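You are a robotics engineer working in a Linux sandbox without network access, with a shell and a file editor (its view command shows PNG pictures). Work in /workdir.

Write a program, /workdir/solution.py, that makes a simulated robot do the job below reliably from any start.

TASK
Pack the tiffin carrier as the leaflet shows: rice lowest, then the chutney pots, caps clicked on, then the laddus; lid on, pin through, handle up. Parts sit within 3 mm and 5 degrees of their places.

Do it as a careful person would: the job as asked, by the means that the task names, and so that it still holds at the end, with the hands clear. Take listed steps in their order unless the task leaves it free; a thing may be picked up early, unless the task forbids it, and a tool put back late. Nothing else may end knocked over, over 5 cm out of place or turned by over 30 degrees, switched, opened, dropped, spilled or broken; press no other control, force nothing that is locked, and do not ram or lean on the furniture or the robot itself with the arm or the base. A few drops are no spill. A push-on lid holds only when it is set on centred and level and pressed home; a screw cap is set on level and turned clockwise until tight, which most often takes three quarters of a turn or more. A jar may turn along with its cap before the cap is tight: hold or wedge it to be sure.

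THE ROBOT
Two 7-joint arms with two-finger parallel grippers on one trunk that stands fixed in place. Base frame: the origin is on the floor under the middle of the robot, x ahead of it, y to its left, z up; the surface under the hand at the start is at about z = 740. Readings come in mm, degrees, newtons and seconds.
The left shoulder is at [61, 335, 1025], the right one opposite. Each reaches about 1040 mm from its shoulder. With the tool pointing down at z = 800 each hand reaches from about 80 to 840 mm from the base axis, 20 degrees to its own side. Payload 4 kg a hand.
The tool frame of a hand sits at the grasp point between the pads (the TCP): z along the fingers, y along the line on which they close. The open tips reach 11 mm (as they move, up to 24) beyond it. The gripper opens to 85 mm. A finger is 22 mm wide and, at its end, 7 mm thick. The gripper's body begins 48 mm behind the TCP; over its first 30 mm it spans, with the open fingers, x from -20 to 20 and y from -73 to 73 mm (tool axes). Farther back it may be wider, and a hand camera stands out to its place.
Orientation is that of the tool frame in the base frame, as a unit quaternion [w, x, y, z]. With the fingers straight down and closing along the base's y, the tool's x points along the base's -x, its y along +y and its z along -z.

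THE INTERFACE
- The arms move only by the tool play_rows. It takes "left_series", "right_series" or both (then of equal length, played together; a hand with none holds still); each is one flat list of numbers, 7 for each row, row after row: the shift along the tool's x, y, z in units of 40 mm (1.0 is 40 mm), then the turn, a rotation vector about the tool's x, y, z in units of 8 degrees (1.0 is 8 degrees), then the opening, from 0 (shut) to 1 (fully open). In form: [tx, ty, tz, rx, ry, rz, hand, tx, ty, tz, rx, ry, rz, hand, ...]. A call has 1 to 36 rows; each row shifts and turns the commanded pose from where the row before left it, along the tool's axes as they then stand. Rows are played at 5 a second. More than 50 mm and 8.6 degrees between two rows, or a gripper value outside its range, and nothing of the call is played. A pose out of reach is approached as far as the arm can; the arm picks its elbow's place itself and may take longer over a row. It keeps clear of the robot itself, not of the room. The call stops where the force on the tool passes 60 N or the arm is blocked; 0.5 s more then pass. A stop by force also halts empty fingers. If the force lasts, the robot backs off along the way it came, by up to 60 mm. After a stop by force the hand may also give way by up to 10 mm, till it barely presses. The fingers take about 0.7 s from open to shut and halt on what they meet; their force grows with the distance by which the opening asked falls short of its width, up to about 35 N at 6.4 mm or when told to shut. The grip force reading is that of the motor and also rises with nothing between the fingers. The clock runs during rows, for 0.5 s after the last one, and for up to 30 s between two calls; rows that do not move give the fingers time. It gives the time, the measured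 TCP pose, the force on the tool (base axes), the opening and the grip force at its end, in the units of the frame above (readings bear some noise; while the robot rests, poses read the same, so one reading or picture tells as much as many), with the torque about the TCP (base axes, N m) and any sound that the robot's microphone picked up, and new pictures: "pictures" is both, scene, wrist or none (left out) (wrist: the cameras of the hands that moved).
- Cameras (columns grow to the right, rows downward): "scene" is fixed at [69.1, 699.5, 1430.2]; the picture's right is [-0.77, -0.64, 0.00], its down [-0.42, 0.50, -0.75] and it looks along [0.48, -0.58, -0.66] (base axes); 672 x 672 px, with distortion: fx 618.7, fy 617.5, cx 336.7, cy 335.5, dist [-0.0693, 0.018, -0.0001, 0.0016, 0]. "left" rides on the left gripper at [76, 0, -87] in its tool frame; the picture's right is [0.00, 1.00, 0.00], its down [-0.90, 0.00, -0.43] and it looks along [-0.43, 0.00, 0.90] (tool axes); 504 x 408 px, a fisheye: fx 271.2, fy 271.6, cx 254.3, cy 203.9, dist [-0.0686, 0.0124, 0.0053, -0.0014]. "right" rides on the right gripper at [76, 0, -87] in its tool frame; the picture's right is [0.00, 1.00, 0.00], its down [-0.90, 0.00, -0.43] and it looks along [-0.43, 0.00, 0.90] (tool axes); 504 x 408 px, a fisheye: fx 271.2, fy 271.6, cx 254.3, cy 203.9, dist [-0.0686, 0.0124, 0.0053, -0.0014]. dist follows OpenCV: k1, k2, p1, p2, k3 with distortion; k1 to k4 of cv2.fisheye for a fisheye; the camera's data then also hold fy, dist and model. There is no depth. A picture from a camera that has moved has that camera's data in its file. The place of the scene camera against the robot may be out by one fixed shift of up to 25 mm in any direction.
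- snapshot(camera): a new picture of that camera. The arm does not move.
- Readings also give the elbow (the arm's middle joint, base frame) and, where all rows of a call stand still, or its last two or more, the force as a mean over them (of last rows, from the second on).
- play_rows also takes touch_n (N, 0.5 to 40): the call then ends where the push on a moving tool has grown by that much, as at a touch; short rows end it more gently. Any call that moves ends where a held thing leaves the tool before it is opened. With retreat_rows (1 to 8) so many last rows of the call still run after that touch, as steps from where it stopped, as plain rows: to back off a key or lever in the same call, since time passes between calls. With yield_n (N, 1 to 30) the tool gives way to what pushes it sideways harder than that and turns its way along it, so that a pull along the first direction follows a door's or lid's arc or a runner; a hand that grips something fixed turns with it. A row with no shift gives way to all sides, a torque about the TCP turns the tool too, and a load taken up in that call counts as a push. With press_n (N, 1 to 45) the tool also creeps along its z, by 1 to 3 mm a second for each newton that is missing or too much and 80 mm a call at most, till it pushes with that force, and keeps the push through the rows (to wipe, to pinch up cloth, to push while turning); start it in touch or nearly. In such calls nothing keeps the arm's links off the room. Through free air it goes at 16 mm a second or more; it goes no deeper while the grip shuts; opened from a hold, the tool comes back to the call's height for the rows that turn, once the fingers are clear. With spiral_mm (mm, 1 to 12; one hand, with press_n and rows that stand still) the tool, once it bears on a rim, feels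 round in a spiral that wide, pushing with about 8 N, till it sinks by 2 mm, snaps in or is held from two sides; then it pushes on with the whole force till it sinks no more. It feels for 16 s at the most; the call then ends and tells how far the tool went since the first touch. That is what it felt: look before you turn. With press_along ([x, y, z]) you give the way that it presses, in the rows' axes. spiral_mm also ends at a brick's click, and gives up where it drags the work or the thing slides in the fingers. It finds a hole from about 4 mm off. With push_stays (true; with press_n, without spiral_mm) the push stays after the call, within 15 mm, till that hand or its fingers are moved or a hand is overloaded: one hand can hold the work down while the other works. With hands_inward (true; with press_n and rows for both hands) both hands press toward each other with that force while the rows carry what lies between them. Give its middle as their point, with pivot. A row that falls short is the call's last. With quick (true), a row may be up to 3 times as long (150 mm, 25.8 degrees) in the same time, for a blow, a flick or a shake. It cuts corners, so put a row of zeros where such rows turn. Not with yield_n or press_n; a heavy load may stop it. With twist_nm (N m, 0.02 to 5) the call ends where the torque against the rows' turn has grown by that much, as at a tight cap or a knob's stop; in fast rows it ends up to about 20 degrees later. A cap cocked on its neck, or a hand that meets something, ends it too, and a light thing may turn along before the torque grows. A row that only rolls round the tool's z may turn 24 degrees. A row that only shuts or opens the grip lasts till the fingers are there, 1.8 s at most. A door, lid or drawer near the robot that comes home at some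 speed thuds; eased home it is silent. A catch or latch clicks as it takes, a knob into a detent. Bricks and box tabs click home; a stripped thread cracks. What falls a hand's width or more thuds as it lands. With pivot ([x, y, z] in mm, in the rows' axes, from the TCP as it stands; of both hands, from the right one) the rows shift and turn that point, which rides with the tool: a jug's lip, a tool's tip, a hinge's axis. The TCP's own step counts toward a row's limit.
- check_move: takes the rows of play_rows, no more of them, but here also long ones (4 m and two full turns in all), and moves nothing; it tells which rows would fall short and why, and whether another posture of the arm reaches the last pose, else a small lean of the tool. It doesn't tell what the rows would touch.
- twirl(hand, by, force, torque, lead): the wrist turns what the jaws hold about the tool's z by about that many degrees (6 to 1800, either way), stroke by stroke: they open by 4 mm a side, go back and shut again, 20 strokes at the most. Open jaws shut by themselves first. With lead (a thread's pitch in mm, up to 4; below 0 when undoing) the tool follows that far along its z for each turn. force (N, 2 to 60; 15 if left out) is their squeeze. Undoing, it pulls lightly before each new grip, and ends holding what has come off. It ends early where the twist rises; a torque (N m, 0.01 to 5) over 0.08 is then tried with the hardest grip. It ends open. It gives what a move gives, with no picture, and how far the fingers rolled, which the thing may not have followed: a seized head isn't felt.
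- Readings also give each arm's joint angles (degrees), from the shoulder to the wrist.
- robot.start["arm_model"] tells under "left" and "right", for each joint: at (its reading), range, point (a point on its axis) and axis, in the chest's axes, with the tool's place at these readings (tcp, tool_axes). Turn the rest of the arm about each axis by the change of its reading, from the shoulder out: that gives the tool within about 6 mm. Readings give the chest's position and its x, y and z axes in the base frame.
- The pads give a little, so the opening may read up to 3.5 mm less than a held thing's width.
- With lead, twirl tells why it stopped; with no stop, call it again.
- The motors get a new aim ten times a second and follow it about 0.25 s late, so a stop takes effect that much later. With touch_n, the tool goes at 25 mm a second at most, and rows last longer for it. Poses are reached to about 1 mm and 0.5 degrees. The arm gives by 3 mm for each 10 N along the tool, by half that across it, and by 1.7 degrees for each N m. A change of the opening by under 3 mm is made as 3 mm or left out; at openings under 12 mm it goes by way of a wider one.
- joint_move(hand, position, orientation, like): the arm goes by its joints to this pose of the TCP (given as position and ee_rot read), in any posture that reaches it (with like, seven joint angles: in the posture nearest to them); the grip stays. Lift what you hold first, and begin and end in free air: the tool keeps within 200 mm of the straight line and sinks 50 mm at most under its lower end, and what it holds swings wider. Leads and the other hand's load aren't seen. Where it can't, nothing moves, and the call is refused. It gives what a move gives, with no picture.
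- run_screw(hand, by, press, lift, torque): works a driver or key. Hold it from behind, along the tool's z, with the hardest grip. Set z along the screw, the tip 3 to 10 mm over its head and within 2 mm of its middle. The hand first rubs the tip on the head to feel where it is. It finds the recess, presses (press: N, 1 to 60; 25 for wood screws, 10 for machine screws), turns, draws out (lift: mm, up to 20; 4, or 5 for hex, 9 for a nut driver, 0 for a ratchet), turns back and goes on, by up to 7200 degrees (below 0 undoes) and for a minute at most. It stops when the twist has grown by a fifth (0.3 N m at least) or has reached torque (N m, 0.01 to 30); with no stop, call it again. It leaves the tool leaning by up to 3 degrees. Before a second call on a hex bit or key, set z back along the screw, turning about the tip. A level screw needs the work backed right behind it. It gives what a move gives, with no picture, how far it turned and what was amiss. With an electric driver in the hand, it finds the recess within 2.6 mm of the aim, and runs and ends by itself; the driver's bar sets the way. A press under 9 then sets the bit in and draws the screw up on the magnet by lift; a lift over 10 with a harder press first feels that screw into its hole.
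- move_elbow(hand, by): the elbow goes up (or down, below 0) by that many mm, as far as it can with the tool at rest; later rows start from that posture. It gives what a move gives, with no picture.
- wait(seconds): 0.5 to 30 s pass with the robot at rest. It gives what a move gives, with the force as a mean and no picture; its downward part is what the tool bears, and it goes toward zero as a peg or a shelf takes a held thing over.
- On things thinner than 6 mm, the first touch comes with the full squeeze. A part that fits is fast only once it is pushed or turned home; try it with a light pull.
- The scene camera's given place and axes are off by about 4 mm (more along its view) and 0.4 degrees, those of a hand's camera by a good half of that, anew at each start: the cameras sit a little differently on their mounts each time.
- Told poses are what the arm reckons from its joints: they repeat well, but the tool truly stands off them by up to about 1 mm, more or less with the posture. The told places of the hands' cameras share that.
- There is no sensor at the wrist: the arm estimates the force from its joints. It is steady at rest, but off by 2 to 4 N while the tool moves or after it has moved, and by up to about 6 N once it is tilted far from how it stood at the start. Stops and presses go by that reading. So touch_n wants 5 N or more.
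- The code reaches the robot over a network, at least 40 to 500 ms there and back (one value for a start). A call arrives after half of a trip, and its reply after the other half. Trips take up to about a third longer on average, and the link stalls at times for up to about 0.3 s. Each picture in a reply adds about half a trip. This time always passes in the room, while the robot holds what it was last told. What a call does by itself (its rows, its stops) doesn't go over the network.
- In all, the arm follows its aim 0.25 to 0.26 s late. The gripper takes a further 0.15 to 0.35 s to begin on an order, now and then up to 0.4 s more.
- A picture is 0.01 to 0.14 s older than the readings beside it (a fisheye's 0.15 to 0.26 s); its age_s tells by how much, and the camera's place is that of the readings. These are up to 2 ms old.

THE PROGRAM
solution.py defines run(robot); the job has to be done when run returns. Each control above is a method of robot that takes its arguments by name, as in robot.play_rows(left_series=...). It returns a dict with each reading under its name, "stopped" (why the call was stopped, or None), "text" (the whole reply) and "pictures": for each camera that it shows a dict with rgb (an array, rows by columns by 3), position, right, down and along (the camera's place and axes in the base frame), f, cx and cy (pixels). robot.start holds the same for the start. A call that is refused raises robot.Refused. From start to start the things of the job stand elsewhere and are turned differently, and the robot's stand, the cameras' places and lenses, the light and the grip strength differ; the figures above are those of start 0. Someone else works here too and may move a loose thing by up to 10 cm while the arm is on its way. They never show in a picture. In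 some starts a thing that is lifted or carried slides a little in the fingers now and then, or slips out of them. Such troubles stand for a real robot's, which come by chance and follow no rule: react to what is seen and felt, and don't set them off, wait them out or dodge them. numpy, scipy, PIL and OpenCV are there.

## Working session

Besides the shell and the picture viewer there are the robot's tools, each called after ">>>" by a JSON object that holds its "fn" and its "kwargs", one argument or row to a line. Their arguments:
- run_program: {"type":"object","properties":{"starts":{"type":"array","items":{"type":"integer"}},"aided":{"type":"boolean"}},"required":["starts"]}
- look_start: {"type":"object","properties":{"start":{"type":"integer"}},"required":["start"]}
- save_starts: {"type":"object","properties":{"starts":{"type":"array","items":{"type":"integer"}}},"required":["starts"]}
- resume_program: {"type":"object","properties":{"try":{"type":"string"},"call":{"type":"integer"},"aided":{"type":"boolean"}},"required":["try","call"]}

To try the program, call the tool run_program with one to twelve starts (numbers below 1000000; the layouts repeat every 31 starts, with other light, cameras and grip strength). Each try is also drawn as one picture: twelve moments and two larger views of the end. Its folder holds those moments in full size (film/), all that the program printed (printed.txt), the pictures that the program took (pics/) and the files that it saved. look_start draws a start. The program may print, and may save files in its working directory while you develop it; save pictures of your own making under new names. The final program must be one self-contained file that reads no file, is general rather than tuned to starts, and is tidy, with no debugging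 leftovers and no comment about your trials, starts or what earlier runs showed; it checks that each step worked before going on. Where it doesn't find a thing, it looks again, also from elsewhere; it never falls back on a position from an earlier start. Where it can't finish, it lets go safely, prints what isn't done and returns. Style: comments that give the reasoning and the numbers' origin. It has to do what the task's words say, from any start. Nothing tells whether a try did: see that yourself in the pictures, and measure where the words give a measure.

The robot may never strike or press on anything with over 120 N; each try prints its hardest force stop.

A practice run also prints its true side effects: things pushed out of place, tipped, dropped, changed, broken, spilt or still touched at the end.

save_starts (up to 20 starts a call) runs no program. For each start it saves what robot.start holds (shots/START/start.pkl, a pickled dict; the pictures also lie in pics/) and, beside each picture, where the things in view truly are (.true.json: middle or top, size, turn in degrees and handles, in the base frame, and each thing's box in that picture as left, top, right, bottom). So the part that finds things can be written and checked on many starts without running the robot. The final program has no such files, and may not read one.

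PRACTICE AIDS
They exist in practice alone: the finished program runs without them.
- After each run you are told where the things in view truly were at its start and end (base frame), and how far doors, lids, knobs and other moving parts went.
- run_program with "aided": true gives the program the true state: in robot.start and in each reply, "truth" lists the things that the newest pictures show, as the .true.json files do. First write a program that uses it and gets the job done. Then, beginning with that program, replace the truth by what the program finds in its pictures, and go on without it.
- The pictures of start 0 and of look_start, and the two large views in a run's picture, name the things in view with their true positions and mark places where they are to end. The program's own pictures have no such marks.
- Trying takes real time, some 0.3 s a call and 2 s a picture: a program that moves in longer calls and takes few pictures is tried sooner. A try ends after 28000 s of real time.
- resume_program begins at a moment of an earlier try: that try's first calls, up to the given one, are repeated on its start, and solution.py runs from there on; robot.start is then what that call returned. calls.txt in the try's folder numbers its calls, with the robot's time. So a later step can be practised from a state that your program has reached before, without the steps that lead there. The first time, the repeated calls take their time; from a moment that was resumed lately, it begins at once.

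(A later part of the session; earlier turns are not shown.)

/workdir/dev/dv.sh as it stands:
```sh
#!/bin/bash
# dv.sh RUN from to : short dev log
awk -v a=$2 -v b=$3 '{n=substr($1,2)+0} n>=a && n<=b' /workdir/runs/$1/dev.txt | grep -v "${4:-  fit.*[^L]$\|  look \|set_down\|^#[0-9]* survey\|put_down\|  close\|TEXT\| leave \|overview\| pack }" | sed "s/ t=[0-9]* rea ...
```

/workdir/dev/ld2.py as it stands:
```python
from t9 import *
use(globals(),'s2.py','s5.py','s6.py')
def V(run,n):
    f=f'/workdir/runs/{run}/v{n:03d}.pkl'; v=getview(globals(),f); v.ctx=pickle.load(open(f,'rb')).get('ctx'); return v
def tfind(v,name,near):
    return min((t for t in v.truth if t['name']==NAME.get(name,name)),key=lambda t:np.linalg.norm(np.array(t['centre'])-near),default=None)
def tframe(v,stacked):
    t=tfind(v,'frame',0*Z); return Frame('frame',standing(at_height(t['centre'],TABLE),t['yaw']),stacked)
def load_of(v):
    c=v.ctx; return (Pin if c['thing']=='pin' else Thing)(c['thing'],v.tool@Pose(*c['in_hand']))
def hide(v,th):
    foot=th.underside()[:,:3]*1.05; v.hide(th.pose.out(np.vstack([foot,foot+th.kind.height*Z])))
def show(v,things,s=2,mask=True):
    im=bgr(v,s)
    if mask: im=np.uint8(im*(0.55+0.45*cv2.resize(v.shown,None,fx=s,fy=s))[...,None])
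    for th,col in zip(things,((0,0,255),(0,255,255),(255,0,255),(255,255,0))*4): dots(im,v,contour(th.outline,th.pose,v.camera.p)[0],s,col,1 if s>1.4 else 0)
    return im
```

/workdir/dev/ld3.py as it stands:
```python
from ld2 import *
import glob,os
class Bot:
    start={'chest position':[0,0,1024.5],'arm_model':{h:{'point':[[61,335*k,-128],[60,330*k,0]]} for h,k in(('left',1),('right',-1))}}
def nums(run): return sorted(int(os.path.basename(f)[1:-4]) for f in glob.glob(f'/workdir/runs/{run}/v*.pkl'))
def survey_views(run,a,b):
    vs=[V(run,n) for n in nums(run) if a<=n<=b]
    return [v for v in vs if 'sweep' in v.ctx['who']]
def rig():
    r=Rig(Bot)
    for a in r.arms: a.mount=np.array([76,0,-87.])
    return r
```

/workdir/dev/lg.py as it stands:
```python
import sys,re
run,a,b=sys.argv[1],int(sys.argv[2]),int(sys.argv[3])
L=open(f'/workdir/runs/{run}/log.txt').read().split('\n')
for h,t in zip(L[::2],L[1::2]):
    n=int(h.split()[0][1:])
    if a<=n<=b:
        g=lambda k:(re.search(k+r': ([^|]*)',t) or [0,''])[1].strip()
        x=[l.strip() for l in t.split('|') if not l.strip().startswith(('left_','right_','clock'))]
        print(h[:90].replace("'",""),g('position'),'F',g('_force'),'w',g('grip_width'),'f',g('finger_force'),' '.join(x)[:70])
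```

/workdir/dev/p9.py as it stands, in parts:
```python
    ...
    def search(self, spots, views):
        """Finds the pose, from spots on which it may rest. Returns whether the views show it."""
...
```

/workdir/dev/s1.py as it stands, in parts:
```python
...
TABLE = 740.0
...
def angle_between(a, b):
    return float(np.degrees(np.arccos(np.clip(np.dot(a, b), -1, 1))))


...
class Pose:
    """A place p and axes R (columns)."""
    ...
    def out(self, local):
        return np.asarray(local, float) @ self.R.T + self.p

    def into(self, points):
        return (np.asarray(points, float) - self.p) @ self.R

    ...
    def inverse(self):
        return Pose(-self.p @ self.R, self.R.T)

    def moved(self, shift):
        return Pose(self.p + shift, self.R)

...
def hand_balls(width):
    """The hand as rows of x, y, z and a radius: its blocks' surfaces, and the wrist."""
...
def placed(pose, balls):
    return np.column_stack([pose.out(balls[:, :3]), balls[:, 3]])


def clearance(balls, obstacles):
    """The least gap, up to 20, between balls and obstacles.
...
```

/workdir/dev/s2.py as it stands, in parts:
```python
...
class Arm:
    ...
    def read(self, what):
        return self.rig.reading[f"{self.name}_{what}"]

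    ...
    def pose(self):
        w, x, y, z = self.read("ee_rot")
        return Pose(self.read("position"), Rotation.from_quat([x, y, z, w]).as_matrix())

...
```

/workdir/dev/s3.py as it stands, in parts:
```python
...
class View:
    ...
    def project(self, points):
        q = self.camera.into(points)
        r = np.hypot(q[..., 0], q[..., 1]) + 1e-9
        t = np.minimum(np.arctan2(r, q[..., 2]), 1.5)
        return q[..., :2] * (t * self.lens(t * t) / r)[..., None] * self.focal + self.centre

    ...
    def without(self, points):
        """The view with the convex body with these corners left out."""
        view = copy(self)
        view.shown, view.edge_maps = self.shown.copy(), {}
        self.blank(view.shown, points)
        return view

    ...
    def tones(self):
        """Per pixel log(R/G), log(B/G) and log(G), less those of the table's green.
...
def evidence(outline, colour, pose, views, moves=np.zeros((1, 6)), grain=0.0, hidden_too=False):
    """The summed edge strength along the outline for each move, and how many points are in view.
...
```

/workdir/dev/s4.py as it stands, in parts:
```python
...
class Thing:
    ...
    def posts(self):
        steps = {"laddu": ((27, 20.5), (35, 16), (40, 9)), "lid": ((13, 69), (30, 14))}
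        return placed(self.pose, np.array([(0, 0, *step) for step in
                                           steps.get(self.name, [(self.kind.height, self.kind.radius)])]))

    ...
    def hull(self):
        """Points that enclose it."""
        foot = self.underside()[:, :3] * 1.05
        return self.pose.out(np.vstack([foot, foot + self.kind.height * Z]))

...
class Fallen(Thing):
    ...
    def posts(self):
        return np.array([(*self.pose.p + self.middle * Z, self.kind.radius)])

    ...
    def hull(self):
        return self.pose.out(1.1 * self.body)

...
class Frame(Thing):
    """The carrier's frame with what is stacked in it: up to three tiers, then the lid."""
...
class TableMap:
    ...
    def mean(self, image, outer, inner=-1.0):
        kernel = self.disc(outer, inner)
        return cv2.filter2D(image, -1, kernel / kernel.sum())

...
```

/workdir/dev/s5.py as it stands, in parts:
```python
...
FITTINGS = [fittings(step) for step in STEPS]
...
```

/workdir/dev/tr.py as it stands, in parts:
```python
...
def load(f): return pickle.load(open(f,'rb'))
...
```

>>> {"fn": "run_program", "kwargs": {
  "starts": [11,12,24,27,28,29],
  "aided": true
}}

```text
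start 11: the program ran to its end; ended at 2863 s after 1139 calls; force stops 0; side effects: none; picture: runs/036_start11/film.png
truly, at the start (base frame, mm): tiffin frame middle [586.0, 74.0, 843.0], turned 121.0 degrees; rice tier middle [457.0, 286.0, 767.0], turned -91.0 degrees; tiffin tier middle [628.0, 297.0, 767.0], turned -91.0 degrees; tiffin tier middle [705.0, 488.0, 767.0], turned -72.0 degrees; chutney pot middle [533.0, -271.0, 755.0], turned 173.0 degrees; chutney pot middle [420.0, 28.0, 755.0], turned -75.0 degrees; chutney pot middle [478.0, -186.0, 755.0], turned 61.0 degrees; laddu middle [770.0, 178.0, 759.0], turned -27.0 degrees; laddu middle [652.0, -277.0, 759.0], turned 73.0 degrees; laddu middle [586.0, -108.0, 759.0], turned -43.0 degrees; laddu middle [572.0, -424.0, 759.0], turned -50.0 degrees; tiffin lid middle [505.0, 495.0, 755.0], turned -99.0 degrees; locking pin middle [735.0, -15.0, 746.0], turned -87.0 degrees; blue pot cap middle [489.0, -91.0, 745.0], turned -81.0 degrees; blue pot cap middle [447.0, -292.0, 745.0], turned 173.0 degrees; blue pot cap middle [488.0, -414.0, 745.0], turned 65.0 degrees
truly, at the end (base frame, mm): tiffin frame middle [567.0, 65.0, 843.0], turned -68.0 degrees; rice tier middle [567.0, 66.0, 770.0], turned -160.0 degrees; tiffin tier middle [567.0, 67.0, 870.0], turned 96.0 degrees; tiffin lid middle [567.0, 66.0, 908.0], turned -24.0 degrees; locking pin middle [567.0, 66.0, 927.0], turned -68.0 degrees
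the pin has slid in the fingers
the pin has slid in the fingers
the pin has slid in the fingers
the pin has slid in the fingers
the pin has slid in the fingers
the pin has slid in the fingers
the pin has slid in the fingers
the pin has slid in the fingers
the pin has slid in the fingers
ric1.0 tie0.0 gre0.9 red1.7 whi1.4 cap0.7 cap0.9 cap0.9 tie2.0 lad1.2 lad0.4 lad2.3 lad1.0 lid1.0 pin1.0 real 2732s

start 12: the program ran to its end; ended at 1757 s after 713 calls; force stops 0; side effects: none; picture: runs/036_start12/film.png
truly, at the start (base frame, mm): tiffin frame middle [637.0, 45.0, 843.0], turned -102.0 degrees; rice tier middle [527.0, 245.0, 767.0], turned -89.0 degrees; tiffin tier middle [689.0, 247.0, 767.0], turned -86.0 degrees; tiffin tier middle [695.0, 427.0, 767.0], turned -89.0 degrees; chutney pot middle [490.0, -101.0, 755.0], turned 116.0 degrees; chutney pot middle [585.0, -124.0, 755.0], turned 82.0 degrees; chutney pot middle [833.0, -103.0, 755.0], turned 99.0 degrees; laddu middle [488.0, -23.0, 759.0], turned 166.0 degrees; laddu middle [651.0, -350.0, 759.0], turned 168.0 degrees; laddu middle [721.0, -86.0, 759.0], turned -101.0 degrees; laddu middle [741.0, -362.0, 759.0], turned 88.0 degrees; tiffin lid middle [504.0, 436.0, 755.0], turned 46.0 degrees; locking pin middle [637.0, -272.0, 746.0], turned -17.0 degrees; blue pot cap middle [487.0, -182.0, 745.0], turned 163.0 degrees; blue pot cap middle [484.0, -288.0, 745.0], turned 41.0 degrees; blue pot cap middle [494.0, -399.0, 745.0], turned -71.0 degrees
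truly, at the end (base frame, mm): tiffin frame middle [584.0, 39.0, 843.0], turned -82.0 degrees; rice tier middle [585.0, 39.0, 770.0], turned -162.0 degrees; tiffin tier middle [584.0, 38.0, 870.0], turned 27.0 degrees; tiffin tier middle [586.0, 38.0, 820.0], turned -4.0 degrees; tiffin lid middle [584.0, 39.0, 908.0], turned 108.0 degrees; locking pin middle [584.0, 37.0, 927.0], turned -82.0 degrees
the right arm was stopped in row 9 (right hand): the held thing left the tool
the right arm was stopped in row 7 (right hand): the held thing left the tool
ric1.4 tie1.0 gre0.2 red1.9 whi0.4 cap2.1 cap1.8 cap1.3 tie1.0 lad0.9 lad0.1 lad0.9 lad1.4 lid1.4 pin1.0 real 1924s

start 24: the program ran to its end; ended at 1622 s after 587 calls; force stops 0; side effects: none; picture: runs/036_start24/film.png
truly, at the start (base frame, mm): tiffin frame middle [603.0, 45.0, 843.0], turned -91.0 degrees; rice tier middle [477.0, 256.0, 767.0], turned -95.0 degrees; tiffin tier middle [649.0, 238.0, 767.0], turned -93.0 degrees; tiffin tier middle [628.0, 453.0, 767.0], turned -71.0 degrees; chutney pot middle [424.0, 101.0, 755.0], turned 103.0 degrees; chutney pot middle [755.0, 32.0, 755.0], turned 85.0 degrees; chutney pot middle [624.0, -294.0, 755.0], turned 22.0 degrees; laddu middle [524.0, -221.0, 759.0], turned -60.0 degrees; laddu middle [602.0, -116.0, 759.0], turned -171.0 degrees; laddu middle [526.0, -357.0, 759.0], turned -141.0 degrees; laddu middle [669.0, -102.0, 759.0], turned 100.0 degrees; tiffin lid middle [443.0, 435.0, 755.0], turned 98.0 degrees; locking pin middle [837.0, -192.0, 746.0], turned -128.0 degrees; blue pot cap middle [428.0, 8.0, 745.0], turned -121.0 degrees; blue pot cap middle [529.0, -119.0, 745.0], turned -69.0 degrees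; blue pot cap middle [468.0, -461.0, 745.0], turned 131.0 degrees
truly, at the end (base frame, mm): tiffin frame middle [572.0, 50.0, 843.0], turned -81.0 degrees; rice tier middle [572.0, 51.0, 771.0], turned -177.0 degrees; tiffin tier middle [572.0, 50.0, 870.0], turned 53.0 degrees; tiffin tier middle [572.0, 51.0, 820.0], turned 78.0 degrees; tiffin lid middle [572.0, 51.0, 908.0], turned 161.0 degrees; locking pin middle [572.0, 51.0, 927.0], turned -81.0 degrees
ric1.0 tie1.0 gre1.3 red1.6 whi1.1 cap1.0 cap0.4 cap0.1 tie1.0 lad0.8 lad0.6 lad0.6 lad0.6 lid1.0 pin1.0 real 1899s

start 27: the program ran to its end; ended at 2116 s after 828 calls; force stops 0; side effects: none; picture: runs/036_start27/film.png
truly, at the start (base frame, mm): tiffin frame middle [548.0, -117.0, 843.0], turned -172.0 degrees; rice tier middle [453.0, 57.0, 767.0], turned -90.0 degrees; tiffin tier middle [734.0, 77.0, 767.0], turned -107.0 degrees; tiffin tier middle [679.0, 287.0, 767.0], turned -115.0 degrees; chutney pot middle [419.0, -269.0, 755.0], turned 159.0 degrees; chutney pot middle [597.0, -279.0, 755.0], turned 145.0 degrees; chutney pot middle [471.0, -426.0, 755.0], turned -82.0 degrees; laddu middle [416.0, -104.0, 759.0], turned 34.0 degrees; laddu middle [415.0, -191.0, 759.0], turned -68.0 degrees; laddu middle [395.0, -461.0, 759.0], turned 64.0 degrees; laddu middle [710.0, -496.0, 759.0], turned -168.0 degrees; tiffin lid middle [480.0, 283.0, 755.0], turned -97.0 degrees; locking pin middle [760.0, -141.0, 746.0], turned -84.0 degrees; blue pot cap middle [720.0, -210.0, 745.0], turned 111.0 degrees; blue pot cap middle [590.0, -581.0, 745.0], turned 158.0 degrees; blue pot cap middle [797.0, -376.0, 745.0], turned -97.0 degrees
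truly, at the end (base frame, mm): tiffin frame middle [567.0, -92.0, 843.0], turned -89.0 degrees; rice tier middle [566.0, -93.0, 770.0], turned -157.0 degrees; tiffin tier middle [566.0, -92.0, 870.0], turned -94.0 degrees; tiffin tier middle [567.0, -93.0, 820.0], turned -2.0 degrees; tiffin lid middle [566.0, -93.0, 908.0], turned -114.0 degrees; locking pin middle [566.0, -93.0, 927.0], turned -89.0 degrees
truly, parts that move: tiffin handle turns from -100 (shut) to 0 (open) degrees: -100 at the start, -100 to -0.6 on the way, -0.6 at the end
something is in the way of the tier
something is in the way of the tier
the frame is no longer where it was
ric1.0 tie1.0 gre0.6 red1.2 whi0.3 cap0.8 cap0.8 cap1.1 tie1.0 lad1.2 lad1.1 lad0.8 lad0.8 lid1.4 pin1.0 real 2181s

start 28: the program ran to its end; ended at 1808 s after 678 calls; force stops 0; side effects: none; picture: runs/036_start28/film.png
truly, at the start (base frame, mm): tiffin frame middle [549.0, -77.0, 843.0], turned 14.0 degrees; rice tier middle [441.0, 166.0, 767.0], turned 90.0 degrees; tiffin tier middle [641.0, 125.0, 767.0], turned -105.0 degrees; tiffin tier middle [629.0, 315.0, 767.0], turned -86.0 degrees; chutney pot middle [877.0, -174.0, 755.0], turned 79.0 degrees; chutney pot middle [473.0, -380.0, 755.0], turned -3.0 degrees; chutney pot middle [418.0, -171.0, 755.0], turned 101.0 degrees; laddu middle [772.0, -178.0, 759.0], turned -10.0 degrees; laddu middle [722.0, -25.0, 759.0], turned 138.0 degrees; laddu middle [455.0, -277.0, 759.0], turned -56.0 degrees; laddu middle [695.0, -471.0, 759.0], turned 45.0 degrees; tiffin lid middle [451.0, 351.0, 755.0], turned 79.0 degrees; locking pin middle [743.0, -381.0, 746.0], turned 176.0 degrees; blue pot cap middle [606.0, -212.0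, 745.0], turned -180.0 degrees; blue pot cap middle [722.0, -97.0, 745.0], turned 174.0 degrees; blue pot cap middle [532.0, -508.0, 745.0], turned 4.0 degrees
truly, at the end (base frame, mm): tiffin frame middle [556.0, -56.0, 843.0], turned -69.0 degrees; rice tier middle [556.0, -55.0, 771.0], turned -52.0 degrees; tiffin tier middle [557.0, -55.0, 820.0], turned -90.0 degrees; tiffin tier middle [557.0, -55.0, 870.0], turned -62.0 degrees; tiffin lid middle [556.0, -55.0, 908.0], turned 154.0 degrees; locking pin middle [558.0, -56.0, 927.0], turned -69.0 degrees
the frame is no longer where it was
ric1.0 tie1.0 gre0.1 red1.1 whi1.7 cap1.3 cap0.4 cap0.3 tie0.0 lad0.9 lad0.6 lad1.4 lad1.4 lid0.0 pin2.0 real 2019s

start 29: the program ran to its end; ended at 1353 s after 471 calls; force stops 0; side effects: none; picture: runs/036_start29/film.png
truly, at the start (base frame, mm): tiffin frame middle [646.0, 75.0, 843.0], turned -2.0 degrees; rice tier middle [459.0, 258.0, 767.0], turned -85.0 degrees; tiffin tier middle [642.0, 275.0, 767.0], turned -78.0 degrees; tiffin tier middle [646.0, 454.0, 767.0], turned -85.0 degrees; chutney pot middle [383.0, -6.0, 755.0], turned 175.0 degrees; chutney pot middle [628.0, -272.0, 755.0], turned -36.0 degrees; chutney pot middle [540.0, -171.0, 755.0], turned -51.0 degrees; laddu middle [515.0, -69.0, 759.0], turned 32.0 degrees; laddu middle [738.0, -62.0, 759.0], turned -150.0 degrees; laddu middle [529.0, 13.0, 759.0], turned -83.0 degrees; laddu middle [665.0, -350.0, 759.0], turned 2.0 degrees; tiffin lid middle [459.0, 509.0, 755.0], turned -109.0 degrees; locking pin middle [752.0, -198.0, 746.0], turned -129.0 degrees; blue pot cap middle [531.0, -270.0, 745.0], turned -130.0 degrees; blue pot cap middle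 [448.0, -158.0, 745.0], turned -87.0 degrees; blue pot cap middle [579.0, -405.0, 745.0], turned -54.0 degrees
truly, at the end (base frame, mm): tiffin frame middle [465.0, 94.0, 843.0], turned -53.0 degrees; rice tier middle [459.0, 258.0, 768.0], turned -85.0 degrees; tiffin tier middle [642.0, 275.0, 767.0], turned -78.0 degrees; tiffin tier middle [646.0, 454.0, 767.0], turned -85.0 degrees; chutney pot middle [383.0, -6.0, 755.0], turned 175.0 degrees; chutney pot middle [628.0, -272.0, 755.0], turned -36.0 degrees; chutney pot middle [540.0, -171.0, 755.0], turned -51.0 degrees; laddu middle [515.0, -69.0, 759.0], turned 32.0 degrees; laddu middle [738.0, -62.0, 759.0], turned -150.0 degrees; laddu middle [529.0, 13.0, 759.0], turned -83.0 degrees; laddu middle [665.0, -350.0, 759.0], turned 2.0 degrees; tiffin lid middle [459.0, 509.0, 755.0], turned -109.0 degrees; locking pin middle [752.0, -198.0, 746.0], turned -129.0 degrees; blue pot cap middle [531.0, -270.0, 745.0], turned -130.0 degrees; blue pot cap middle [448.0, -158.0, 745.0], turned -87.0 degrees; blue pot cap middle [579.0, -405.0, 745.0], turned -54.0 degrees
something is in the way of the rice tier
something is in the way of the rice tier
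something is in the way of the rice tier
something is in the way of the rice tier
something is in the way of the rice tier
something is in the way of the rice tier
something is in the way of the rice tier
something is in the way of the rice tier
something is in the way of the rice tier
something is in the way of the rice tier
Not done: rice tier, tier, green pot, red pot, white pot, cap, cap, cap, tier, laddu, laddu, laddu, laddu, lid, pin, handle
 real 1255s
```

```bash
cd /workdir/dev; ./dv.sh 036_start29 0 200 | head -20; echo; ./dv.sh 036_start27 0 900 | grep -B2 TROUBLE; echo;  ./dv.sh 036_start28 0 900 | grep -B2 TROUBLE; echo; awk '{n=substr($1,2)+0} n>=520' ../runs/036_start11/dev.txt | grep "take\|look\|TROUBLE\|close" | cut -c1-120 | head -40
```

```text
#55   survey moved [] missing [] odd 0
#55 take frame  left [646.4  75.7] lean0 
#75 take rice tier  left [460.  258.4] lean25 slant
#84 TROUBLE _t.reach h57 something is in the way of the rice tier
#117   survey moved [('rice tier', ([460., 258.]))] missing [] odd 0
#117 take rice tier  left [460.2 258. ] lean25 slant
#126 TROUBLE _t.reach h57 something is in the way of the rice tier
#161   survey moved [('rice tier', ([460., 258.]))] missing [] odd 0
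#161 take rice tier  left [460.  258.3] lean25 slant
#170 TROUBLE _t.reach h57 something is in the way of the rice tier

#313   inspect 7 seen[-0.8 -0.2] TRUE cap off[0.  0.3] foot0.0 tilt0
#315 take tier  left [734.6  77.3] lean0 
#332 TROUBLE h.pack h252 something is in the way of the tier
--
#385   inspect 7 seen[-0.9 -0.3] TRUE cap off[0.  0.3] foot0.0 tilt0
#387 take tier  left [545.9 467.6] lean0 
#404 TROUBLE h.pack h245 something is in the way of the tier
--
#720   tipping 5.3 F[ 3.4  1.  -2. ] pin [179.   -0.1 191. ] yaw0.0 tilt5 ftilt0
#723   fit frame h312 s0.20 d[0. 0. 0.] e[  0.  -24.3   0.5]/-0.1d FAIL
#723 TROUBLE h.thread h312 the frame is no longer where it was

#50 take frame  right [548.7 -77.5] lean0 
#54   fit frame h259 s0.01 d[0. 0. 0.] e[-55.9  -7.3   0.5]/-6.7d FAIL
#54 TROUBLE _t.reach h259 the frame is no longer where it was

#558 take pin  right [ 547.  -244.1] lean30  t=1381 real=1609
#568   close w16.4 f33.4 off[ 0.2  0.  -0. ]
#571   look load e[-1.1  0.2 -0.5]/-0.3d w16.4 slid0.0 head-8
#575   look load e[-0.2  0.5 -0.7]/0.3d w16.4 slid0.0 head-9
#575 TROUBLE ['h', 'thread', 'passes', 'strain'] h208 the pin has slid in the fingers
#578   look load e[-0.1  0.2 -0.9]/0.1d w16.4 slid0.0 head0
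#583   look load e[ 0.1 -0.1 -0.8]/0.0d w16.4 slid0.0 head0
#629 take pin  right [ 546.6 -246.8] lean30  t=1558 real=1783
#639   close w16.4 f44.2 off[-0.2  0.   0.8]
#642   look load e[-0.3 -0.2 -1.9]/-0.2d w16.4 slid0.0 head-9
#642 TROUBLE ['step', 'h', 'thread', 'sight_frame'] h310 the pin has slid in the fingers
#644   look load e[-0.4  0.7 -0.8]/-0.2d w16.4 slid0.0 head-1
#649   look load e[-0.   0.3 -1.3]/-0.1d w16.4 slid0.0 head-1
#693 take pin  right [ 545.3 -247.6] lean30  t=1722 real=1914
#703   close w16.4 f27.2 off[0.1 0.  0.3]
#706   look load e[-1.1  0.2 -0.2]/0.1d w16.4 slid0.0 head-15
#706 TROUBLE ['step', 'h', 'thread', 'sight_frame'] h309 the pin has slid in the fingers
#708   look load e[-0.2 -0.5 -0.1]/-0.2d w16.4 slid0.0 head-1
#713   look load e[-0.6 -0.5  0.2]/0.1d w16.4 slid0.0 head-1
#757 take pin  right [ 545.6 -246.5] lean30  t=1886 real=2027
#767   close w16.4 f33.3 off[-0.1  0.  -0.1]
#770   look load e[-0.6  0.8 -0.7]/-0.3d w16.4 slid0.0 head-10
#770 TROUBLE ['step', 'h', 'thread', 'sight_frame'] h309 the pin has slid in the fingers
#772   look load e[-0.3 -0.1 -0. ]/-0.2d w16.4 slid0.0 head0
#777   look load e[-0.2 -0.5  0. ]/-0.3d w16.4 slid0.0 head0
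#823 take pin  right [ 546.1 -246.3] lean30  t=2054 real=2133
#833   close w16.8 f32.3 off[0.9 0.  0.4]
#836   look load e[ 0.6  1.4 -1.1]/-0.1d w16.8 slid0.0 head-12
#836 TROUBLE ['step', 'h', 'thread', 'sight_frame'] h309 the pin has slid in the fingers
#838   look load e[-1.7  0.5 -1.2]/-0.3d w16.4 slid0.0 head0
#843   look load e[-1.1  0.5 -0.4]/-0.1d w16.4 slid0.0 head0
#887 take pin  right [ 545.7 -246.7] lean30  t=2220 real=2246
#897   close w16.4 f33.2 off[-0.4  0.  -0.4]
#900   look load e[-0.5  0.3 -0. ]/-0.3d w16.4 slid0.0 head-14
#900 TROUBLE ['step', 'h', 'thread', 'sight_frame'] h308 the pin has slid in the fingers
#902   look load e[-0.2 -0.1  0.4]/-0.0d w16.4 slid0.0 head0
#907   look load e[-0.5  0.1  0.3]/-0.1d w16.4 slid0.0 head0
#951 take pin  right [ 545.2 -245. ] lean30  t=2384 real=2359
#961   close w16.4 f44.3 off[ 0.4  0.  -0.2]
#964   look load e[-0.4  1.4 -0.7]/-0.3d w16.4 slid0.0 head-14
```

```bash
cd /workdir/dev; cat > t47.py <<'E'
from ld3 import *
run='036_start11'; ims=[]
for n in (568,575,578,703,706,708,897,900):
    v=V(run,n); c=v.ctx
    tk=Pose(*c['in_hand']) if c['in_hand'] else FITTINGS[14][0].hold.tool.inverse()
    col,row=np.int32(v.project(v.tool.out(tk.p)))
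    im=v.rgb[row-70:row+50,col-45:col+45,::-1].copy(); red=(v.tones[row-70:row+50,col-45:col+45]@(1,0.5,0))
    m=np.uint8(np.dstack([(red*200).clip(0,255)]*2+[(red>0.62)*255]))
    ims.append(cv2.resize(np.vstack([im,m]),None,fx=2.2,fy=2.2))
cv2.imwrite('/workdir/v/m.png',np.hstack(ims))
E
python3 t47.py; python3 lg.py 036_start29 75 85; python3 lg.py 036_start27 326 333;  awk '{n=substr($1,2)+0} n>=315 && n<=333' ../runs/036_start27/dev.txt | cut -c1-130
```

```text
#75 snapshot {camera: left}  F  w  f  taken
#76 play_rows {left_series: 12} [570.0, 315.6, 1019.9] F [-0.3, -0.4, 0.4] w 26.0 f 0.1 
#77 snapshot {camera: left}  F  w  f  taken
#78 play_rows {left_series: 7, touch_n: 6} [565.4, 307.8, 1002.3] F [0.2, 1.2, 1.2] w 26.0 f 0.0 
#79 play_rows {left_series: 20, touch_n: 6} [547.8, 277.0, 927.0] F [-0.7, 0.0, 0.8] w 26.0 f 0.1 
#80 play_rows {left_series: 20, touch_n: 6} [530.8, 247.8, 852.8] F [-0.2, 0.4, 0.0] w 26.0 f 0.1 
#81 snapshot {camera: left}  F  w  f  taken
#82 play_rows {left_series: 14, touch_n: 6} [520.1, 229.2, 806.9] F [-0.1, 1.6, 0.0] w 26.0 f 0.1 
#83 play_rows {left_series: 6, touch_n: 6} [521.2, 229.3, 797.1] F [-0.4, 0.7, 1.0] w 26.0 f 0.1 stopped in row 4 (left hand): the force on the tool changed by as much
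#84 play_rows {left_series: 4, touch_n: 6} [521.4, 229.2, 797.1] F [0.0, 1.9, 5.8] w 26.0 f 0.3 stopped in row 3 (left hand): the force on the tool changed by as much
#85 play_rows {left_series: 13} [569.4, 312.5, 1019.9] F [-1.4, 0.4, -0.3] w 26.0 f 0.1 
#326 play_rows {left_series: 13} [670.0, 97.9, 1019.1] F [-0.3, -0.1, 0.4] w 4.0 f 33.6 
#327 play_rows {left_series: 11} [523.8, -131.2, 1019.4] F [-0.7, 1.2, -1.1] w 4.0 f 33.1 
#328 snapshot {camera: left}  F  w  f  taken
#329 play_rows {left_series: 5} [494.5, -131.2, 1010.8] F [0.5, 0.9, 0.7] w 4.0 f 32.5 
#330 play_rows {left_series: 22, touch_n: 6} [494.7, -132.5, 994.2] F [-0.5, 0.7, -1.5] w 4.0 f 33.0 stopped in row 6 (left hand): the force on the tool changed by as much
#331 play_rows {left_series: 18, touch_n: 6} [494.2, -131.7, 992.1] F [-1.5, 0.6, 0.5] w 4.0 f 32.7 stopped in row 4 (left hand): the force on the tool changed by as much
#332 play_rows {left_series: 18, touch_n: 6} [494.6, -132.2, 991.9] F [-1.4, 0.9, 1.9] w 4.0 f 33.3 stopped in row 3 (left hand): the force on the tool changed by as much
#333 play_rows {left_series: 5} [494.4, -131.3, 1019.3] F [-0.8, 0.1, -0.5] w 4.0 f 33.1 
#315 take tier  left [734.6  77.3] lean0  t=843 real=981
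#317   fit tier h281 s0.53 d[ 0.  -0.4  0. ] e[ 0.6 -0.1  0.5] 
#321   fit tier h113 s0.47 d[ 0.5 -0.4  0. ] e[ 1.1 -0.5  0.5] 
#325   close w4.0 f33.6 off[ 0.   0.  -0.1]
#326 pack tier t=871
#328   look load e[0.2 0.5 0.9] w4.0 slid0.0
#328   fit frame h279 s0.32 d[-8.8 -4.   0. ] e[-9.1 -4.6  0.5]/0.4d 
#332 TROUBLE ['run', 'step', 'h', 'pack'] h252 something is in the way of the tier
#333 put_down  t=883
#333 leave tier t=883
```

View /workdir/v/m.png

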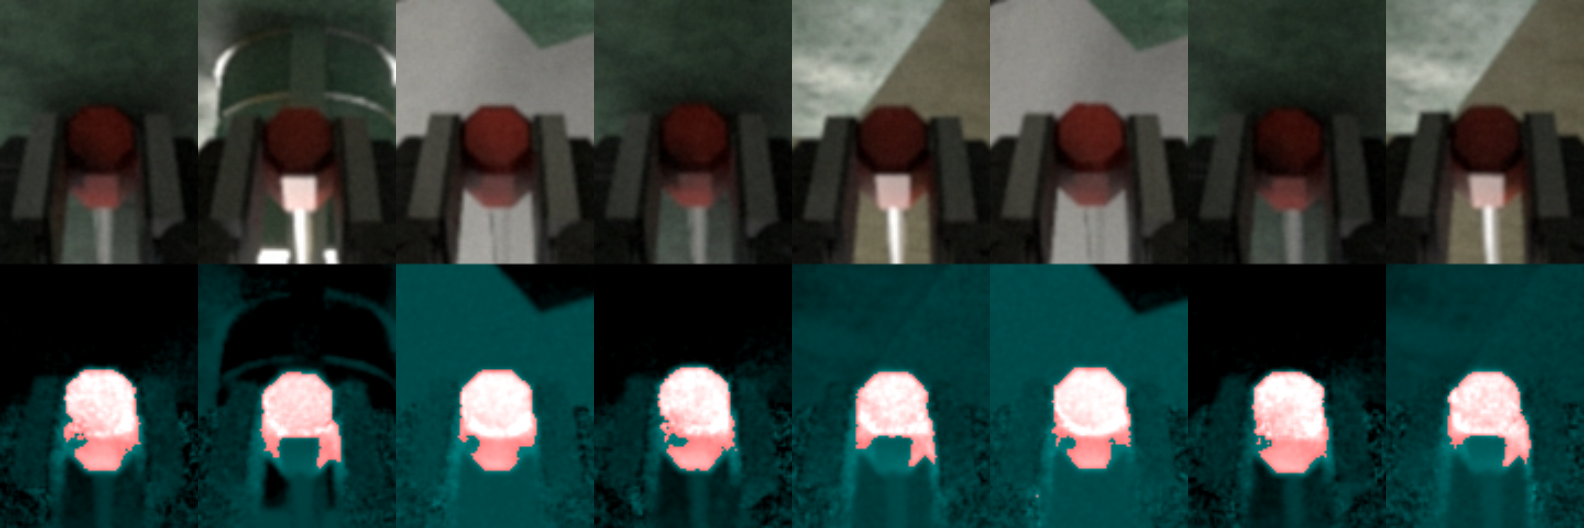

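```bash
cd /workdir/dev; cat > t48.py <<'E'
from ld3 import *
v=V('036_start27',328); fr=tframe(v,2); ld=load_of(v); w=v.without(ld.hull())
f2=Frame('frame',fr.pose.moved((-9.1,-4.6,0)),2)
for f in (fr,f2): t,c=evidence(f.outline,None,f.pose,[w]); print(t/c,c)
a=show(w,[fr,f2],1.6)
v=V('036_start29',81); b=bgr(v,1.6)
cv2.imwrite('/workdir/v/m.png',np.hstack([a,b]))
E
python3 t48.py; sed -n '/^def hand_blocks/,/^def clearance/p' s1.py; sed -n '/^def fit_outline/,/^def calib/p' s3.py
```

```text
[0.3] 52
[0.3] 48
def hand_blocks(width):
    """The hand as blocks in tool axes, each its middle and three half edges.

    The sizes were measured in pictures of one hand taken by the other.
    """
    w, tip = width / 2, tip_reach(width)
    boxes = [((0, w + 3.5, tip - 18.75), (11, 3.5, 18.75)),  # pad
             ((0, w + 9.5, tip - 21), (8, 2.5, 17)),         # its backing
             ((0, 0, -62), (19, 32, 14)),                    # palm
             ((0, 0, -86), (19, 42, 14)),
             ((-44, 0, -103), (12, 17, 19)),                 # block opposite the camera
             ((83, 0, -99), (18, 16, 17)),                   # camera
             ((56, 0, -153), (20, 46, 13))]                  # housing above it
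    blocks = [np.vstack([middle, np.diag(half)]) for middle, half in boxes]
    joint, knuckle = np.array([0, w + 7.6, tip - 43.7]), np.array([0, w + 26, tip - 51])
    crank = np.array([0, np.interp(width, (0, 17, 47, 85), (52.5, 56, 61, 64.5)),
                      np.interp(width, (0, 17, 47, 85), (-61, -65, -74, -86))])
    for a, b, half in (((0, 12.7, -80), joint, 19.5), (joint, knuckle, 13.5), (knuckle, crank, 13.5)):
        along = unit(b - a)  # the finger's links are 13 mm thick
        blocks.append(np.array([(a + b) / 2, half * X, (b - a) / 2 + 4 * along, 6.5 * np.cross(X, along)]))
    return blocks + [b * (1, -1, 1) for b in blocks if b[0, 1] > 0]


@lru_cache(None)
def hand_balls(width):
    """The hand as rows of x, y, z and a radius: its blocks' surfaces, and the wrist."""
    balls = [(0, 0, -z, 39) for z in range(135, 290, 25)]
    for block in hand_blocks(width):
        steps = [np.linspace(-1, 1, 2 + int(np.linalg.norm(half) / 6)) for half in block[1:]]
        balls += [(*(block[0] + np.dot(s, block[1:])), 0) for s in product(*steps) if np.abs(s).max() == 1]
    return np.array(balls)


def placed(pose, balls):
    return np.column_stack([pose.out(balls[:, :3]), balls[:, 3]])


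def clearance(balls, obstacles):
def fit_outline(outline, colour, pose, views, freedoms):
    """The pose that puts the outline on the pictures' edges, and their mean strength there.

    Each freedom is a move (see `evidence`) as large as may be needed. They
    are tried on ever finer grids; a small cost keeps what isn't seen as it was.
    """
    freedoms = np.array(freedoms, float)
    across = (41, 15, 9, 5, 5)[len(freedoms) - 1]
    grid = np.array(list(product(np.linspace(-1, 1, across), repeat=len(freedoms))))
    lever = np.radians(np.linalg.norm(outline[:, :3], axis=1).mean() / 2)
    reach = np.linalg.norm(freedoms * (1, 1, 1, lever, lever, lever), axis=1).max()
    span, gone = 1.0, np.zeros(len(freedoms))
    while span * reach > 0.25:
        step = 2 * span / (across - 1)
        total, _ = evidence(outline, colour, pose, views, span * grid @ freedoms, 0.5 * step * reach)
        best = span * grid[np.argmax(total - ((gone + span * grid) ** 2).sum(1))]
        move = best @ freedoms
        pose, gone, span = Pose(pose.p + move[:3], turn(move[3:], 1) @ pose.R), gone + best, 1.3 * step
    total, count = evidence(outline, colour, pose, views)
    return pose, total[0] / max(count, len(outline) / 4)


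def shifts(size, *axes):
    return [(*size * axis, 0, 0, 0) for axis in axes]


def turns(size, *axes):
    return [(0, 0, 0, *size * axis) for axis in axes]
```

View /workdir/v/m.png

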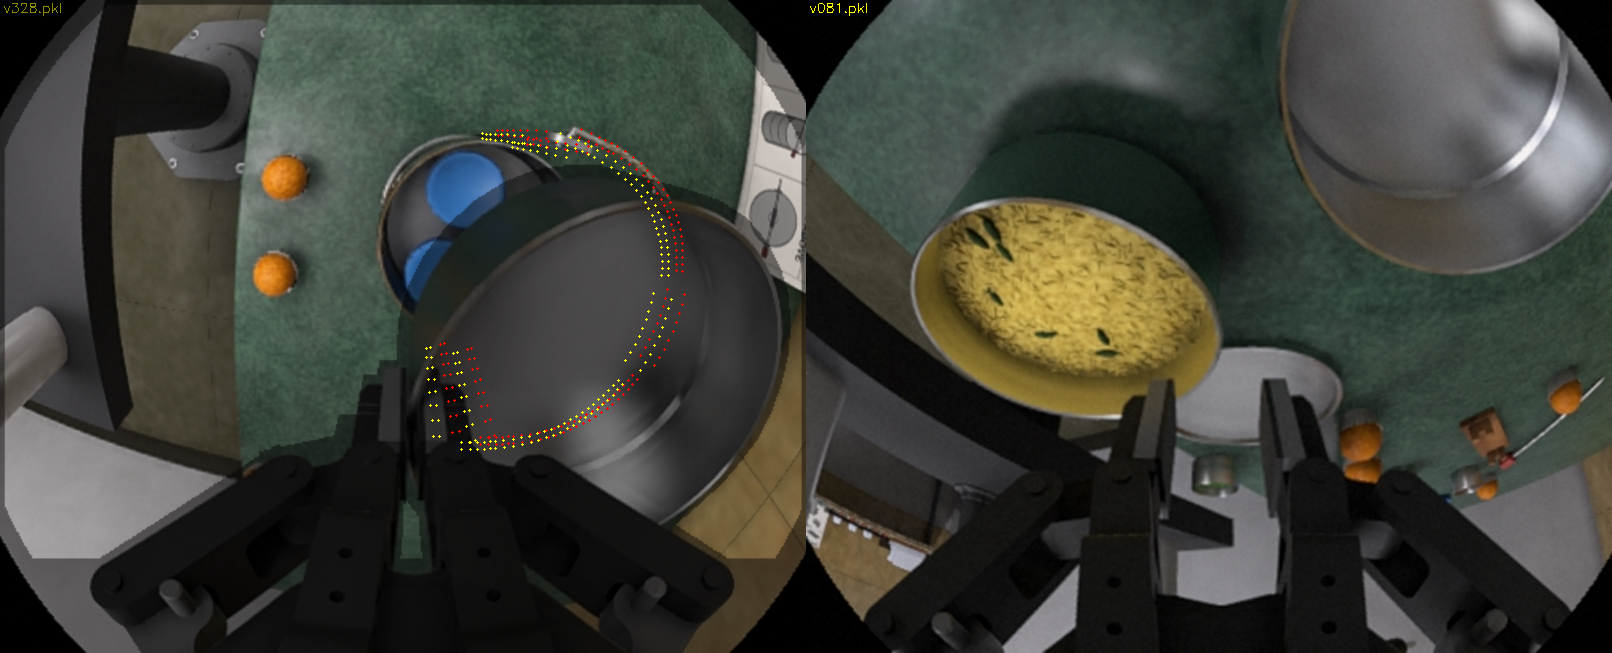

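```bash
cd /workdir/dev; cat > t49.py <<'E'
from ld3 import *
import re
v=V('036_start29',81)
for t in v.truth:
    if 'rice' in t['name'] or 'frame' in t['name']: print(t)
L=open('/workdir/runs/036_start29/log.txt').read().split('\n'); i=[k for k,l in enumerate(L) if l.startswith('#84 ')][0]
g=lambda k:np.array(eval(re.search(k+r': (\[[^\]]*\])',L[i+1])[1]))
w,x,y,z=g('left_ee_rot'); P=Pose(g('left_position'),Rotation.from_quat([x,y,z,w]).as_matrix()); print(P.R.round(2),g('left_torque'),g('left_force'))
B=placed(P,hand_balls(26)); r=np.linalg.norm(B[:,:2]-(459,258),axis=1); low=B[:,2]-TABLE<66
print(sorted(set(zip(r[low].round().astype(int).tolist(),(B[low,2]-TABLE).round().astype(int).tolist()))))
print(clearance(B,[tframe(v,0).posts()]))
E
python3 t49.py; cat ../runs/03[3-6]*/dev.txt | grep -A1 "look load" | grep "fit frame" | sed -E 's/.*s([0-9.]+) d\[([^]]*)\] e\[([^]]*)\].*/\1 \2 \3/' | awk '{d=sqrt($2*$2+$3*$3); e=sqrt($5*$5+$6*$6); b=int(d); if(b>6)b=6; n[b]++; s[b]+=e; if(e>m[b])m[b]=e} END{for(b=0;b<=6;b++) if(n[b]) print b,n[b],s[b]/n[b],m[b]}'; grep -h "take rice.*lean[12]" ../runs/0[23]*/dev.txt | grep -v "460" | cut -c1-80 | head
```

```text
{'name': 'tiffin frame', 'centre': [465.0, 94.0, 843.0], 'size': [149.0, 142.0, 207.0], 'yaw': -53.0, 'tilt': 0, 'foot_top_z': [740.0, 947.0]}
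{'name': 'rice tier', 'centre': [459.0, 258.0, 767.0], 'size': [138.0, 138.0, 55.0], 'yaw': -85.0, 'tilt': 0, 'foot_top_z': [740.0, 795.0]}
[[ 0.5  0.9 -0.2]
 [ 0.8 -0.5 -0.4]
 [-0.4 -0.  -0.9]] [-0.   0.1  0. ] [0.  1.9 5.8]
[(43, 39), (43, 63), (44, 36), (44, 42), (44, 49), (44, 53), (44, 60), (45, 46), (46, 56), (48, 39), (48, 44), (48, 49), (48, 63), (48, 66), (49, 31), (49, 35), (49, 36), (49, 39), (49, 42), (49, 46), (49, 49), (49, 52), (49, 53), (49, 57), (49, 60), (49, 61), (49, 66), (50, 40), (50, 48), (51, 56), (51, 64), (52, 56), (53, 65), (55, 44), (55, 63), (56, 31), (56, 35), (56, 39), (56, 48), (56, 52), (56, 57), (56, 61), (56, 63), (56, 65), (57, 40), (57, 48), (58, 56), (60, 65), (62, 62), (81, 44), (81, 65), (82, 31), (82, 35), (82, 39), (82, 48), (82, 52), (82, 57), (82, 61), (83, 40), (83, 48), (83, 56), (84, 65), (88, 35), (88, 39), (88, 44), (88, 49), (88, 62), (88, 63), (88, 65), (89, 31), (89, 36), (89, 39), (89, 42), (89, 46), (89, 48), (89, 52), (89, 53), (89, 57), (89, 59), (89, 61), (90, 40), (90, 48), (90, 56), (91, 62), (91, 65), (93, 39), (93, 49), (93, 63), (94, 36), (94, 42), (94, 46), (94, 53), (94, 59), (95, 56), (95, 63), (100, 66), (101, 64)]
20.0
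0 194 0.978398 24.3
1 66 0.930445 2.36008
2 6 1.46849 2.59615
3 2 2.69999 2.7074
6 3 7.02632 10.2421
#123 take rice tier right [488.1  69.6] lean15 slant t=362 real=251
#165 take rice tier right [ 560.4 -253.8] lean15  t=451 real=347
```

```bash
cd /workdir/dev; for f in ../runs/03[3-6]*/dev.txt; do r=$(basename $(dirname $f)); grep -h "take rice" $f | head -1 | while read a b; do n=${a#\#}; echo -n "$r $(echo $b | grep -o 'lean[0-9]*') "; python3 lg.py $r $n $((n+12)) | grep "touch_n" | tail -1 | sed -E 's/.*\] F/F/; s/w .*//' | tr '\n' ' '; python3 lg.py $r $n $((n+12)) | grep "touch_n" | tail -1 | grep -o '[0-9.]*\] F'; done; done
```

```text
033_start0 lean0 F [-0.4, 2.0, 2.4]  794.1] F
033_start1 lean0 F [-1.1, -0.2, 4.1]  794.7] F
033_start2 lean0 F [-0.9, -0.7, 3.0]  794.3] F
033_start3 lean0 F [-0.5, -0.6, 3.3]  795.3] F
033_start5 lean0 F [-0.8, -1.2, 3.1]  795.1] F
033_start7 lean0 F [1.7, -0.7, 4.3]  796.0] F
035_start17 lean0 F [0.7, -0.2, 0.7]  794.4] F
035_start19 lean0 F [0.0, -0.5, 2.8]  794.6] F
035_start20 lean0 F [-1.6, -0.1, 5.4]  794.9] F
035_start22 lean0 F [1.8, 0.0, 3.5]  795.5] F
035_start23 lean0 F [-0.7, -1.0, 2.8]  794.8] F
036_start11 lean0 F [-0.1, 0.4, 0.0]  794.8] F
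036_start12 lean0 F [-2.0, 1.3, 4.6]  794.8] F
036_start24 lean0 F [-1.6, -1.2, 2.4]  794.6] F
036_start27 lean0 F [-0.6, -1.1, 3.2]  794.6] F
036_start28 lean0 F [0.9, -1.3, 3.3]  794.6] F
036_start29 lean25 F [0.0, 1.9, 5.8]  797.1] F
```

```bash
cd /workdir/dev; cat > t50.py <<'E'
from ld3 import *
out=[]
for d in sorted(glob.glob('/workdir/runs/0[23]*')):
    run=os.path.basename(d)
    if run<'025': continue
    first=None
    for n in nums(run):
        if n<300 and run[:3] not in('026','028','029','030'): continue
        D=pickle.load(open(f'{d}/v{n:03d}.pkl','rb')); c=D.get('ctx') or {}
        if not (15<D['w']<18 and c.get('thing')=='pin'): first=None; continue
        if not D['truth']: continue
        T=[t for t in D['truth'] if t['name']=='locking pin']
        v=V(run,n)
        if not c.get('in_hand'):
            first=None
        if not T: continue
        t=T[0]; tk=Pose(*c['in_hand']) if c.get('in_hand') else None
        ref=tk.p if tk else np.array([0,0,0.])
        out.append(dict(run=run,n=n,first=not c.get('in_hand'),tones=v.tones[230:350,200:310].copy(),rgb=v.rgb[230:350,200:310].copy(),t=t,tool=(v.tool.p,v.tool.R),ih=c.get('in_hand'),px=tk and v.project(v.tool.out(tk.p))))
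pickle.dump(out,open('pins.pkl','wb')); print(len(out),out[5]['t'],out[5]['px'])
E
python3 t50.py
```

```text
302 {'name': 'locking pin', 'centre': [565.0, -422.0, 1051.0], 'size': [208.0, 17.0, 17.0], 'yaw': 90.0, 'tilt': 94, 'foot_top_z': [1024.0, 1077.0]} [253.5 268.9]
```

```bash
cd /workdir/dev; cat > t51.py <<'E'
from ld3 import *
O=pickle.load(open('pins.pkl','rb'))
def meas(o):
    T=o['tones'][:74,41:66]; red=T@(1,0.5,0)
    old=np.flatnonzero((red>0.62).mean(1)>0.25).max(initial=0)
    top=np.flatnonzero((red>0.62).mean(1)>0.25).min(initial=99)
    hl=(red>0.62)|(T[...,2]>0.55)&(T[...,0]>0.2)
    new=np.flatnonzero(hl.mean(1)>0.55).max(initial=0)
    return np.array([old,top,new])
rows=[];f=None
for o in O:
    P=Pose(*o['tool']); c=P.into(o['t']['centre'])
    if o['first']: f=(o,c,meas(o)); continue
    if not f or f[0]['run']!=o['run'] or abs(o['px'][1]-269)>8: continue
    rows.append((o['run'],o['n'],(c-f[1]).round(0),meas(o)-f[2],o))
print(len(rows))
big=[r for r in rows if np.abs(r[2]).max()>4]; small=[r for r in rows if np.abs(r[2]).max()<=2]
print('small',len(small),[np.percentile([r[3][i] for r in small],[0,2,50,98,100]) for i in range(3)])
seen=set()
for r in big:
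    k=(r[0],tuple(np.round(r[2]/3)))
    if k not in seen: seen.add(k); print(*r[:4])
E
python3 t51.py
```

```text
0Traceback (most recent call last):
  File "/workdir/dev/t51.py", line 18, in <module>
    print('small',len(small),[np.percentile([r[3][i] for r in small],[0,2,50,98,100]) for i in range(3)])
                              ~~~~~~~~~~~~~^^^^^^^^^^^^^^^^^^^^^^^^^^^^^^^^^^^^^^^^^^
    return _quantile_unchecked(
        a, q, axis, out, overwrite_input, method, keepdims, weights)
    return _ureduce(a,
                    func=_quantile_ureduce_func,
    ...<5 lines>...
                    overwrite_input=overwrite_input,
                    method=method)
    r = func(a, **kwargs)
    result = _quantile(arr,
                       quantiles=q,
    ...<2 lines>...
                       out=out,
                       weights=wgt)
    slices_having_nans = np.isnan(arr[-1, ...])
                                  ~~~^^^^^^^^^
IndexError: index -1 is out of bounds for axis 0 with size 0
```

```bash
cd /workdir/dev; python3 - <<'E'
from ld3 import *
O=pickle.load(open('pins.pkl','rb'))
print(sum(o['first'] for o in O),Counter(o['run'][:3] for o in O))
print([(o['n'],o['first'],o['px'] if o['px'] is None else o['px'].round().tolist()) for o in O if o['run']=='036_start11'][:8])
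D=pickle.load(open('/workdir/runs/036_start11/v568.pkl','rb')); print(D['w'],D['ctx']['in_hand'],[t['name'] for t in D['truth'] or []])
E
```

```text
41 Counter({'036': 94, '031': 53, '025': 51, '035': 44, '033': 41, '027': 19})
[(496, True, None), (499, False, [248.0, 249.0]), (503, False, [248.0, 249.0]), (505, False, [248.0, 249.0]), (509, False, [248.0, 250.0]), (514, False, [248.0, 249.0]), (568, True, None), (571, False, [248.0, 249.0])]
16.4 None ['tiffin frame', 'rice tier', 'tiffin tier', 'tiffin tier', 'chutney pot', 'chutney pot', 'chutney pot', 'laddu', 'laddu', 'laddu', 'laddu', 'tiffin lid', 'locking pin', 'blue pot cap', 'blue pot cap', 'blue pot cap']
```

```bash
cd /workdir/dev; sed -i "s/tones=v.tones\[230:350,200:310\].copy(),rgb=v.rgb\[230:350,200:310\].copy()/tones=v.tones[180:330,200:310].copy(),rgb=v.rgb[180:330,200:310].copy()/" t50.py; python3 t50.py >/dev/null; cat > t51.py <<'E'
from ld3 import *
O=pickle.load(open('pins.pkl','rb'))
def meas(o,px):
    c,r=int(px[0])-200,int(px[1])-180
    T=o['tones'][:r+35,c-12:c+13]; red=T@(1,0.5,0)
    old=np.flatnonzero((red>0.62).mean(1)>0.25).max(initial=0)
    top=np.flatnonzero((red[r-40:]>0.62).mean(1)>0.25).min(initial=99)
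    hl=(red>0.62)|(T[...,2]>0.6)&(red>0.3)
    new=np.flatnonzero(hl.mean(1)>0.5).max(initial=0)
    return np.array([old,top,new])
rows=[];f=None
for o in O:
    P=Pose(*o['tool']); c=P.into(o['t']['centre'])
    if o['first']: f=(o,c); continue
    if not f or f[0]['run']!=o['run'] or angle_between(np.array(o['ih'][1])[:,2],-Z)<27: continue
    rows.append((o['run'],o['n'],(c-f[1]).round(0),meas(o,o['px'])-meas(f[0],o['px']),o,f[0]))
print(len(rows))
big=[r for r in rows if np.abs(r[2]).max()>4]; small=[r for r in rows if np.abs(r[2]).max()<=2.5]
print('small',len(small),[np.percentile([r[3][i] for r in small],[0,2,50,98,100]) for i in range(3)])
seen=set(); ims=[]
for r in big:
    k=(r[0],tuple(np.round(r[2]/3)))
    if k not in seen: seen.add(k); print(*r[:4],r[4]['t']['tilt']); ims.append(np.vstack([r[5]['rgb'][20:130],r[4]['rgb'][20:130]])[...,::-1])
cv2.imwrite('/workdir/v/m.png',cv2.resize(np.hstack(ims[:10]),None,fx=1.4,fy=1.4))
E
python3 t51.py
```

```text
196
small 185 [array([-15. , -13.3,   0. ,  12. ,  12. ]), array([-1., -1.,  0.,  2.,  3.]), array([-16.,  -2.,   0.,  12.,  13.])]
033_start3 497 [ 6. -2.  8.] [-4  0 -4] 95
```

```bash
cd /workdir/dev; cat >> t51.py <<'E'
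def he(o,px,glare):
    c,r=int(px[0])-200,int(px[1])-180
    T=o['tones'][:r+35,c-12:c+13]
    return np.flatnonzero(((T@(1,0.5,0)>0.62)|glare&(T[...,2]>0.5)).mean(1)>0.25).max(initial=0)
print(np.percentile([he(r[4],r[4]['px'],True)-he(r[5],r[4]['px'],False) for r in small],[0,2,10,50,75,90,100]))
E
python3 t51.py | tail -1
```

```text
[-3. -1.  0.  2. 11. 11. 12.]
```

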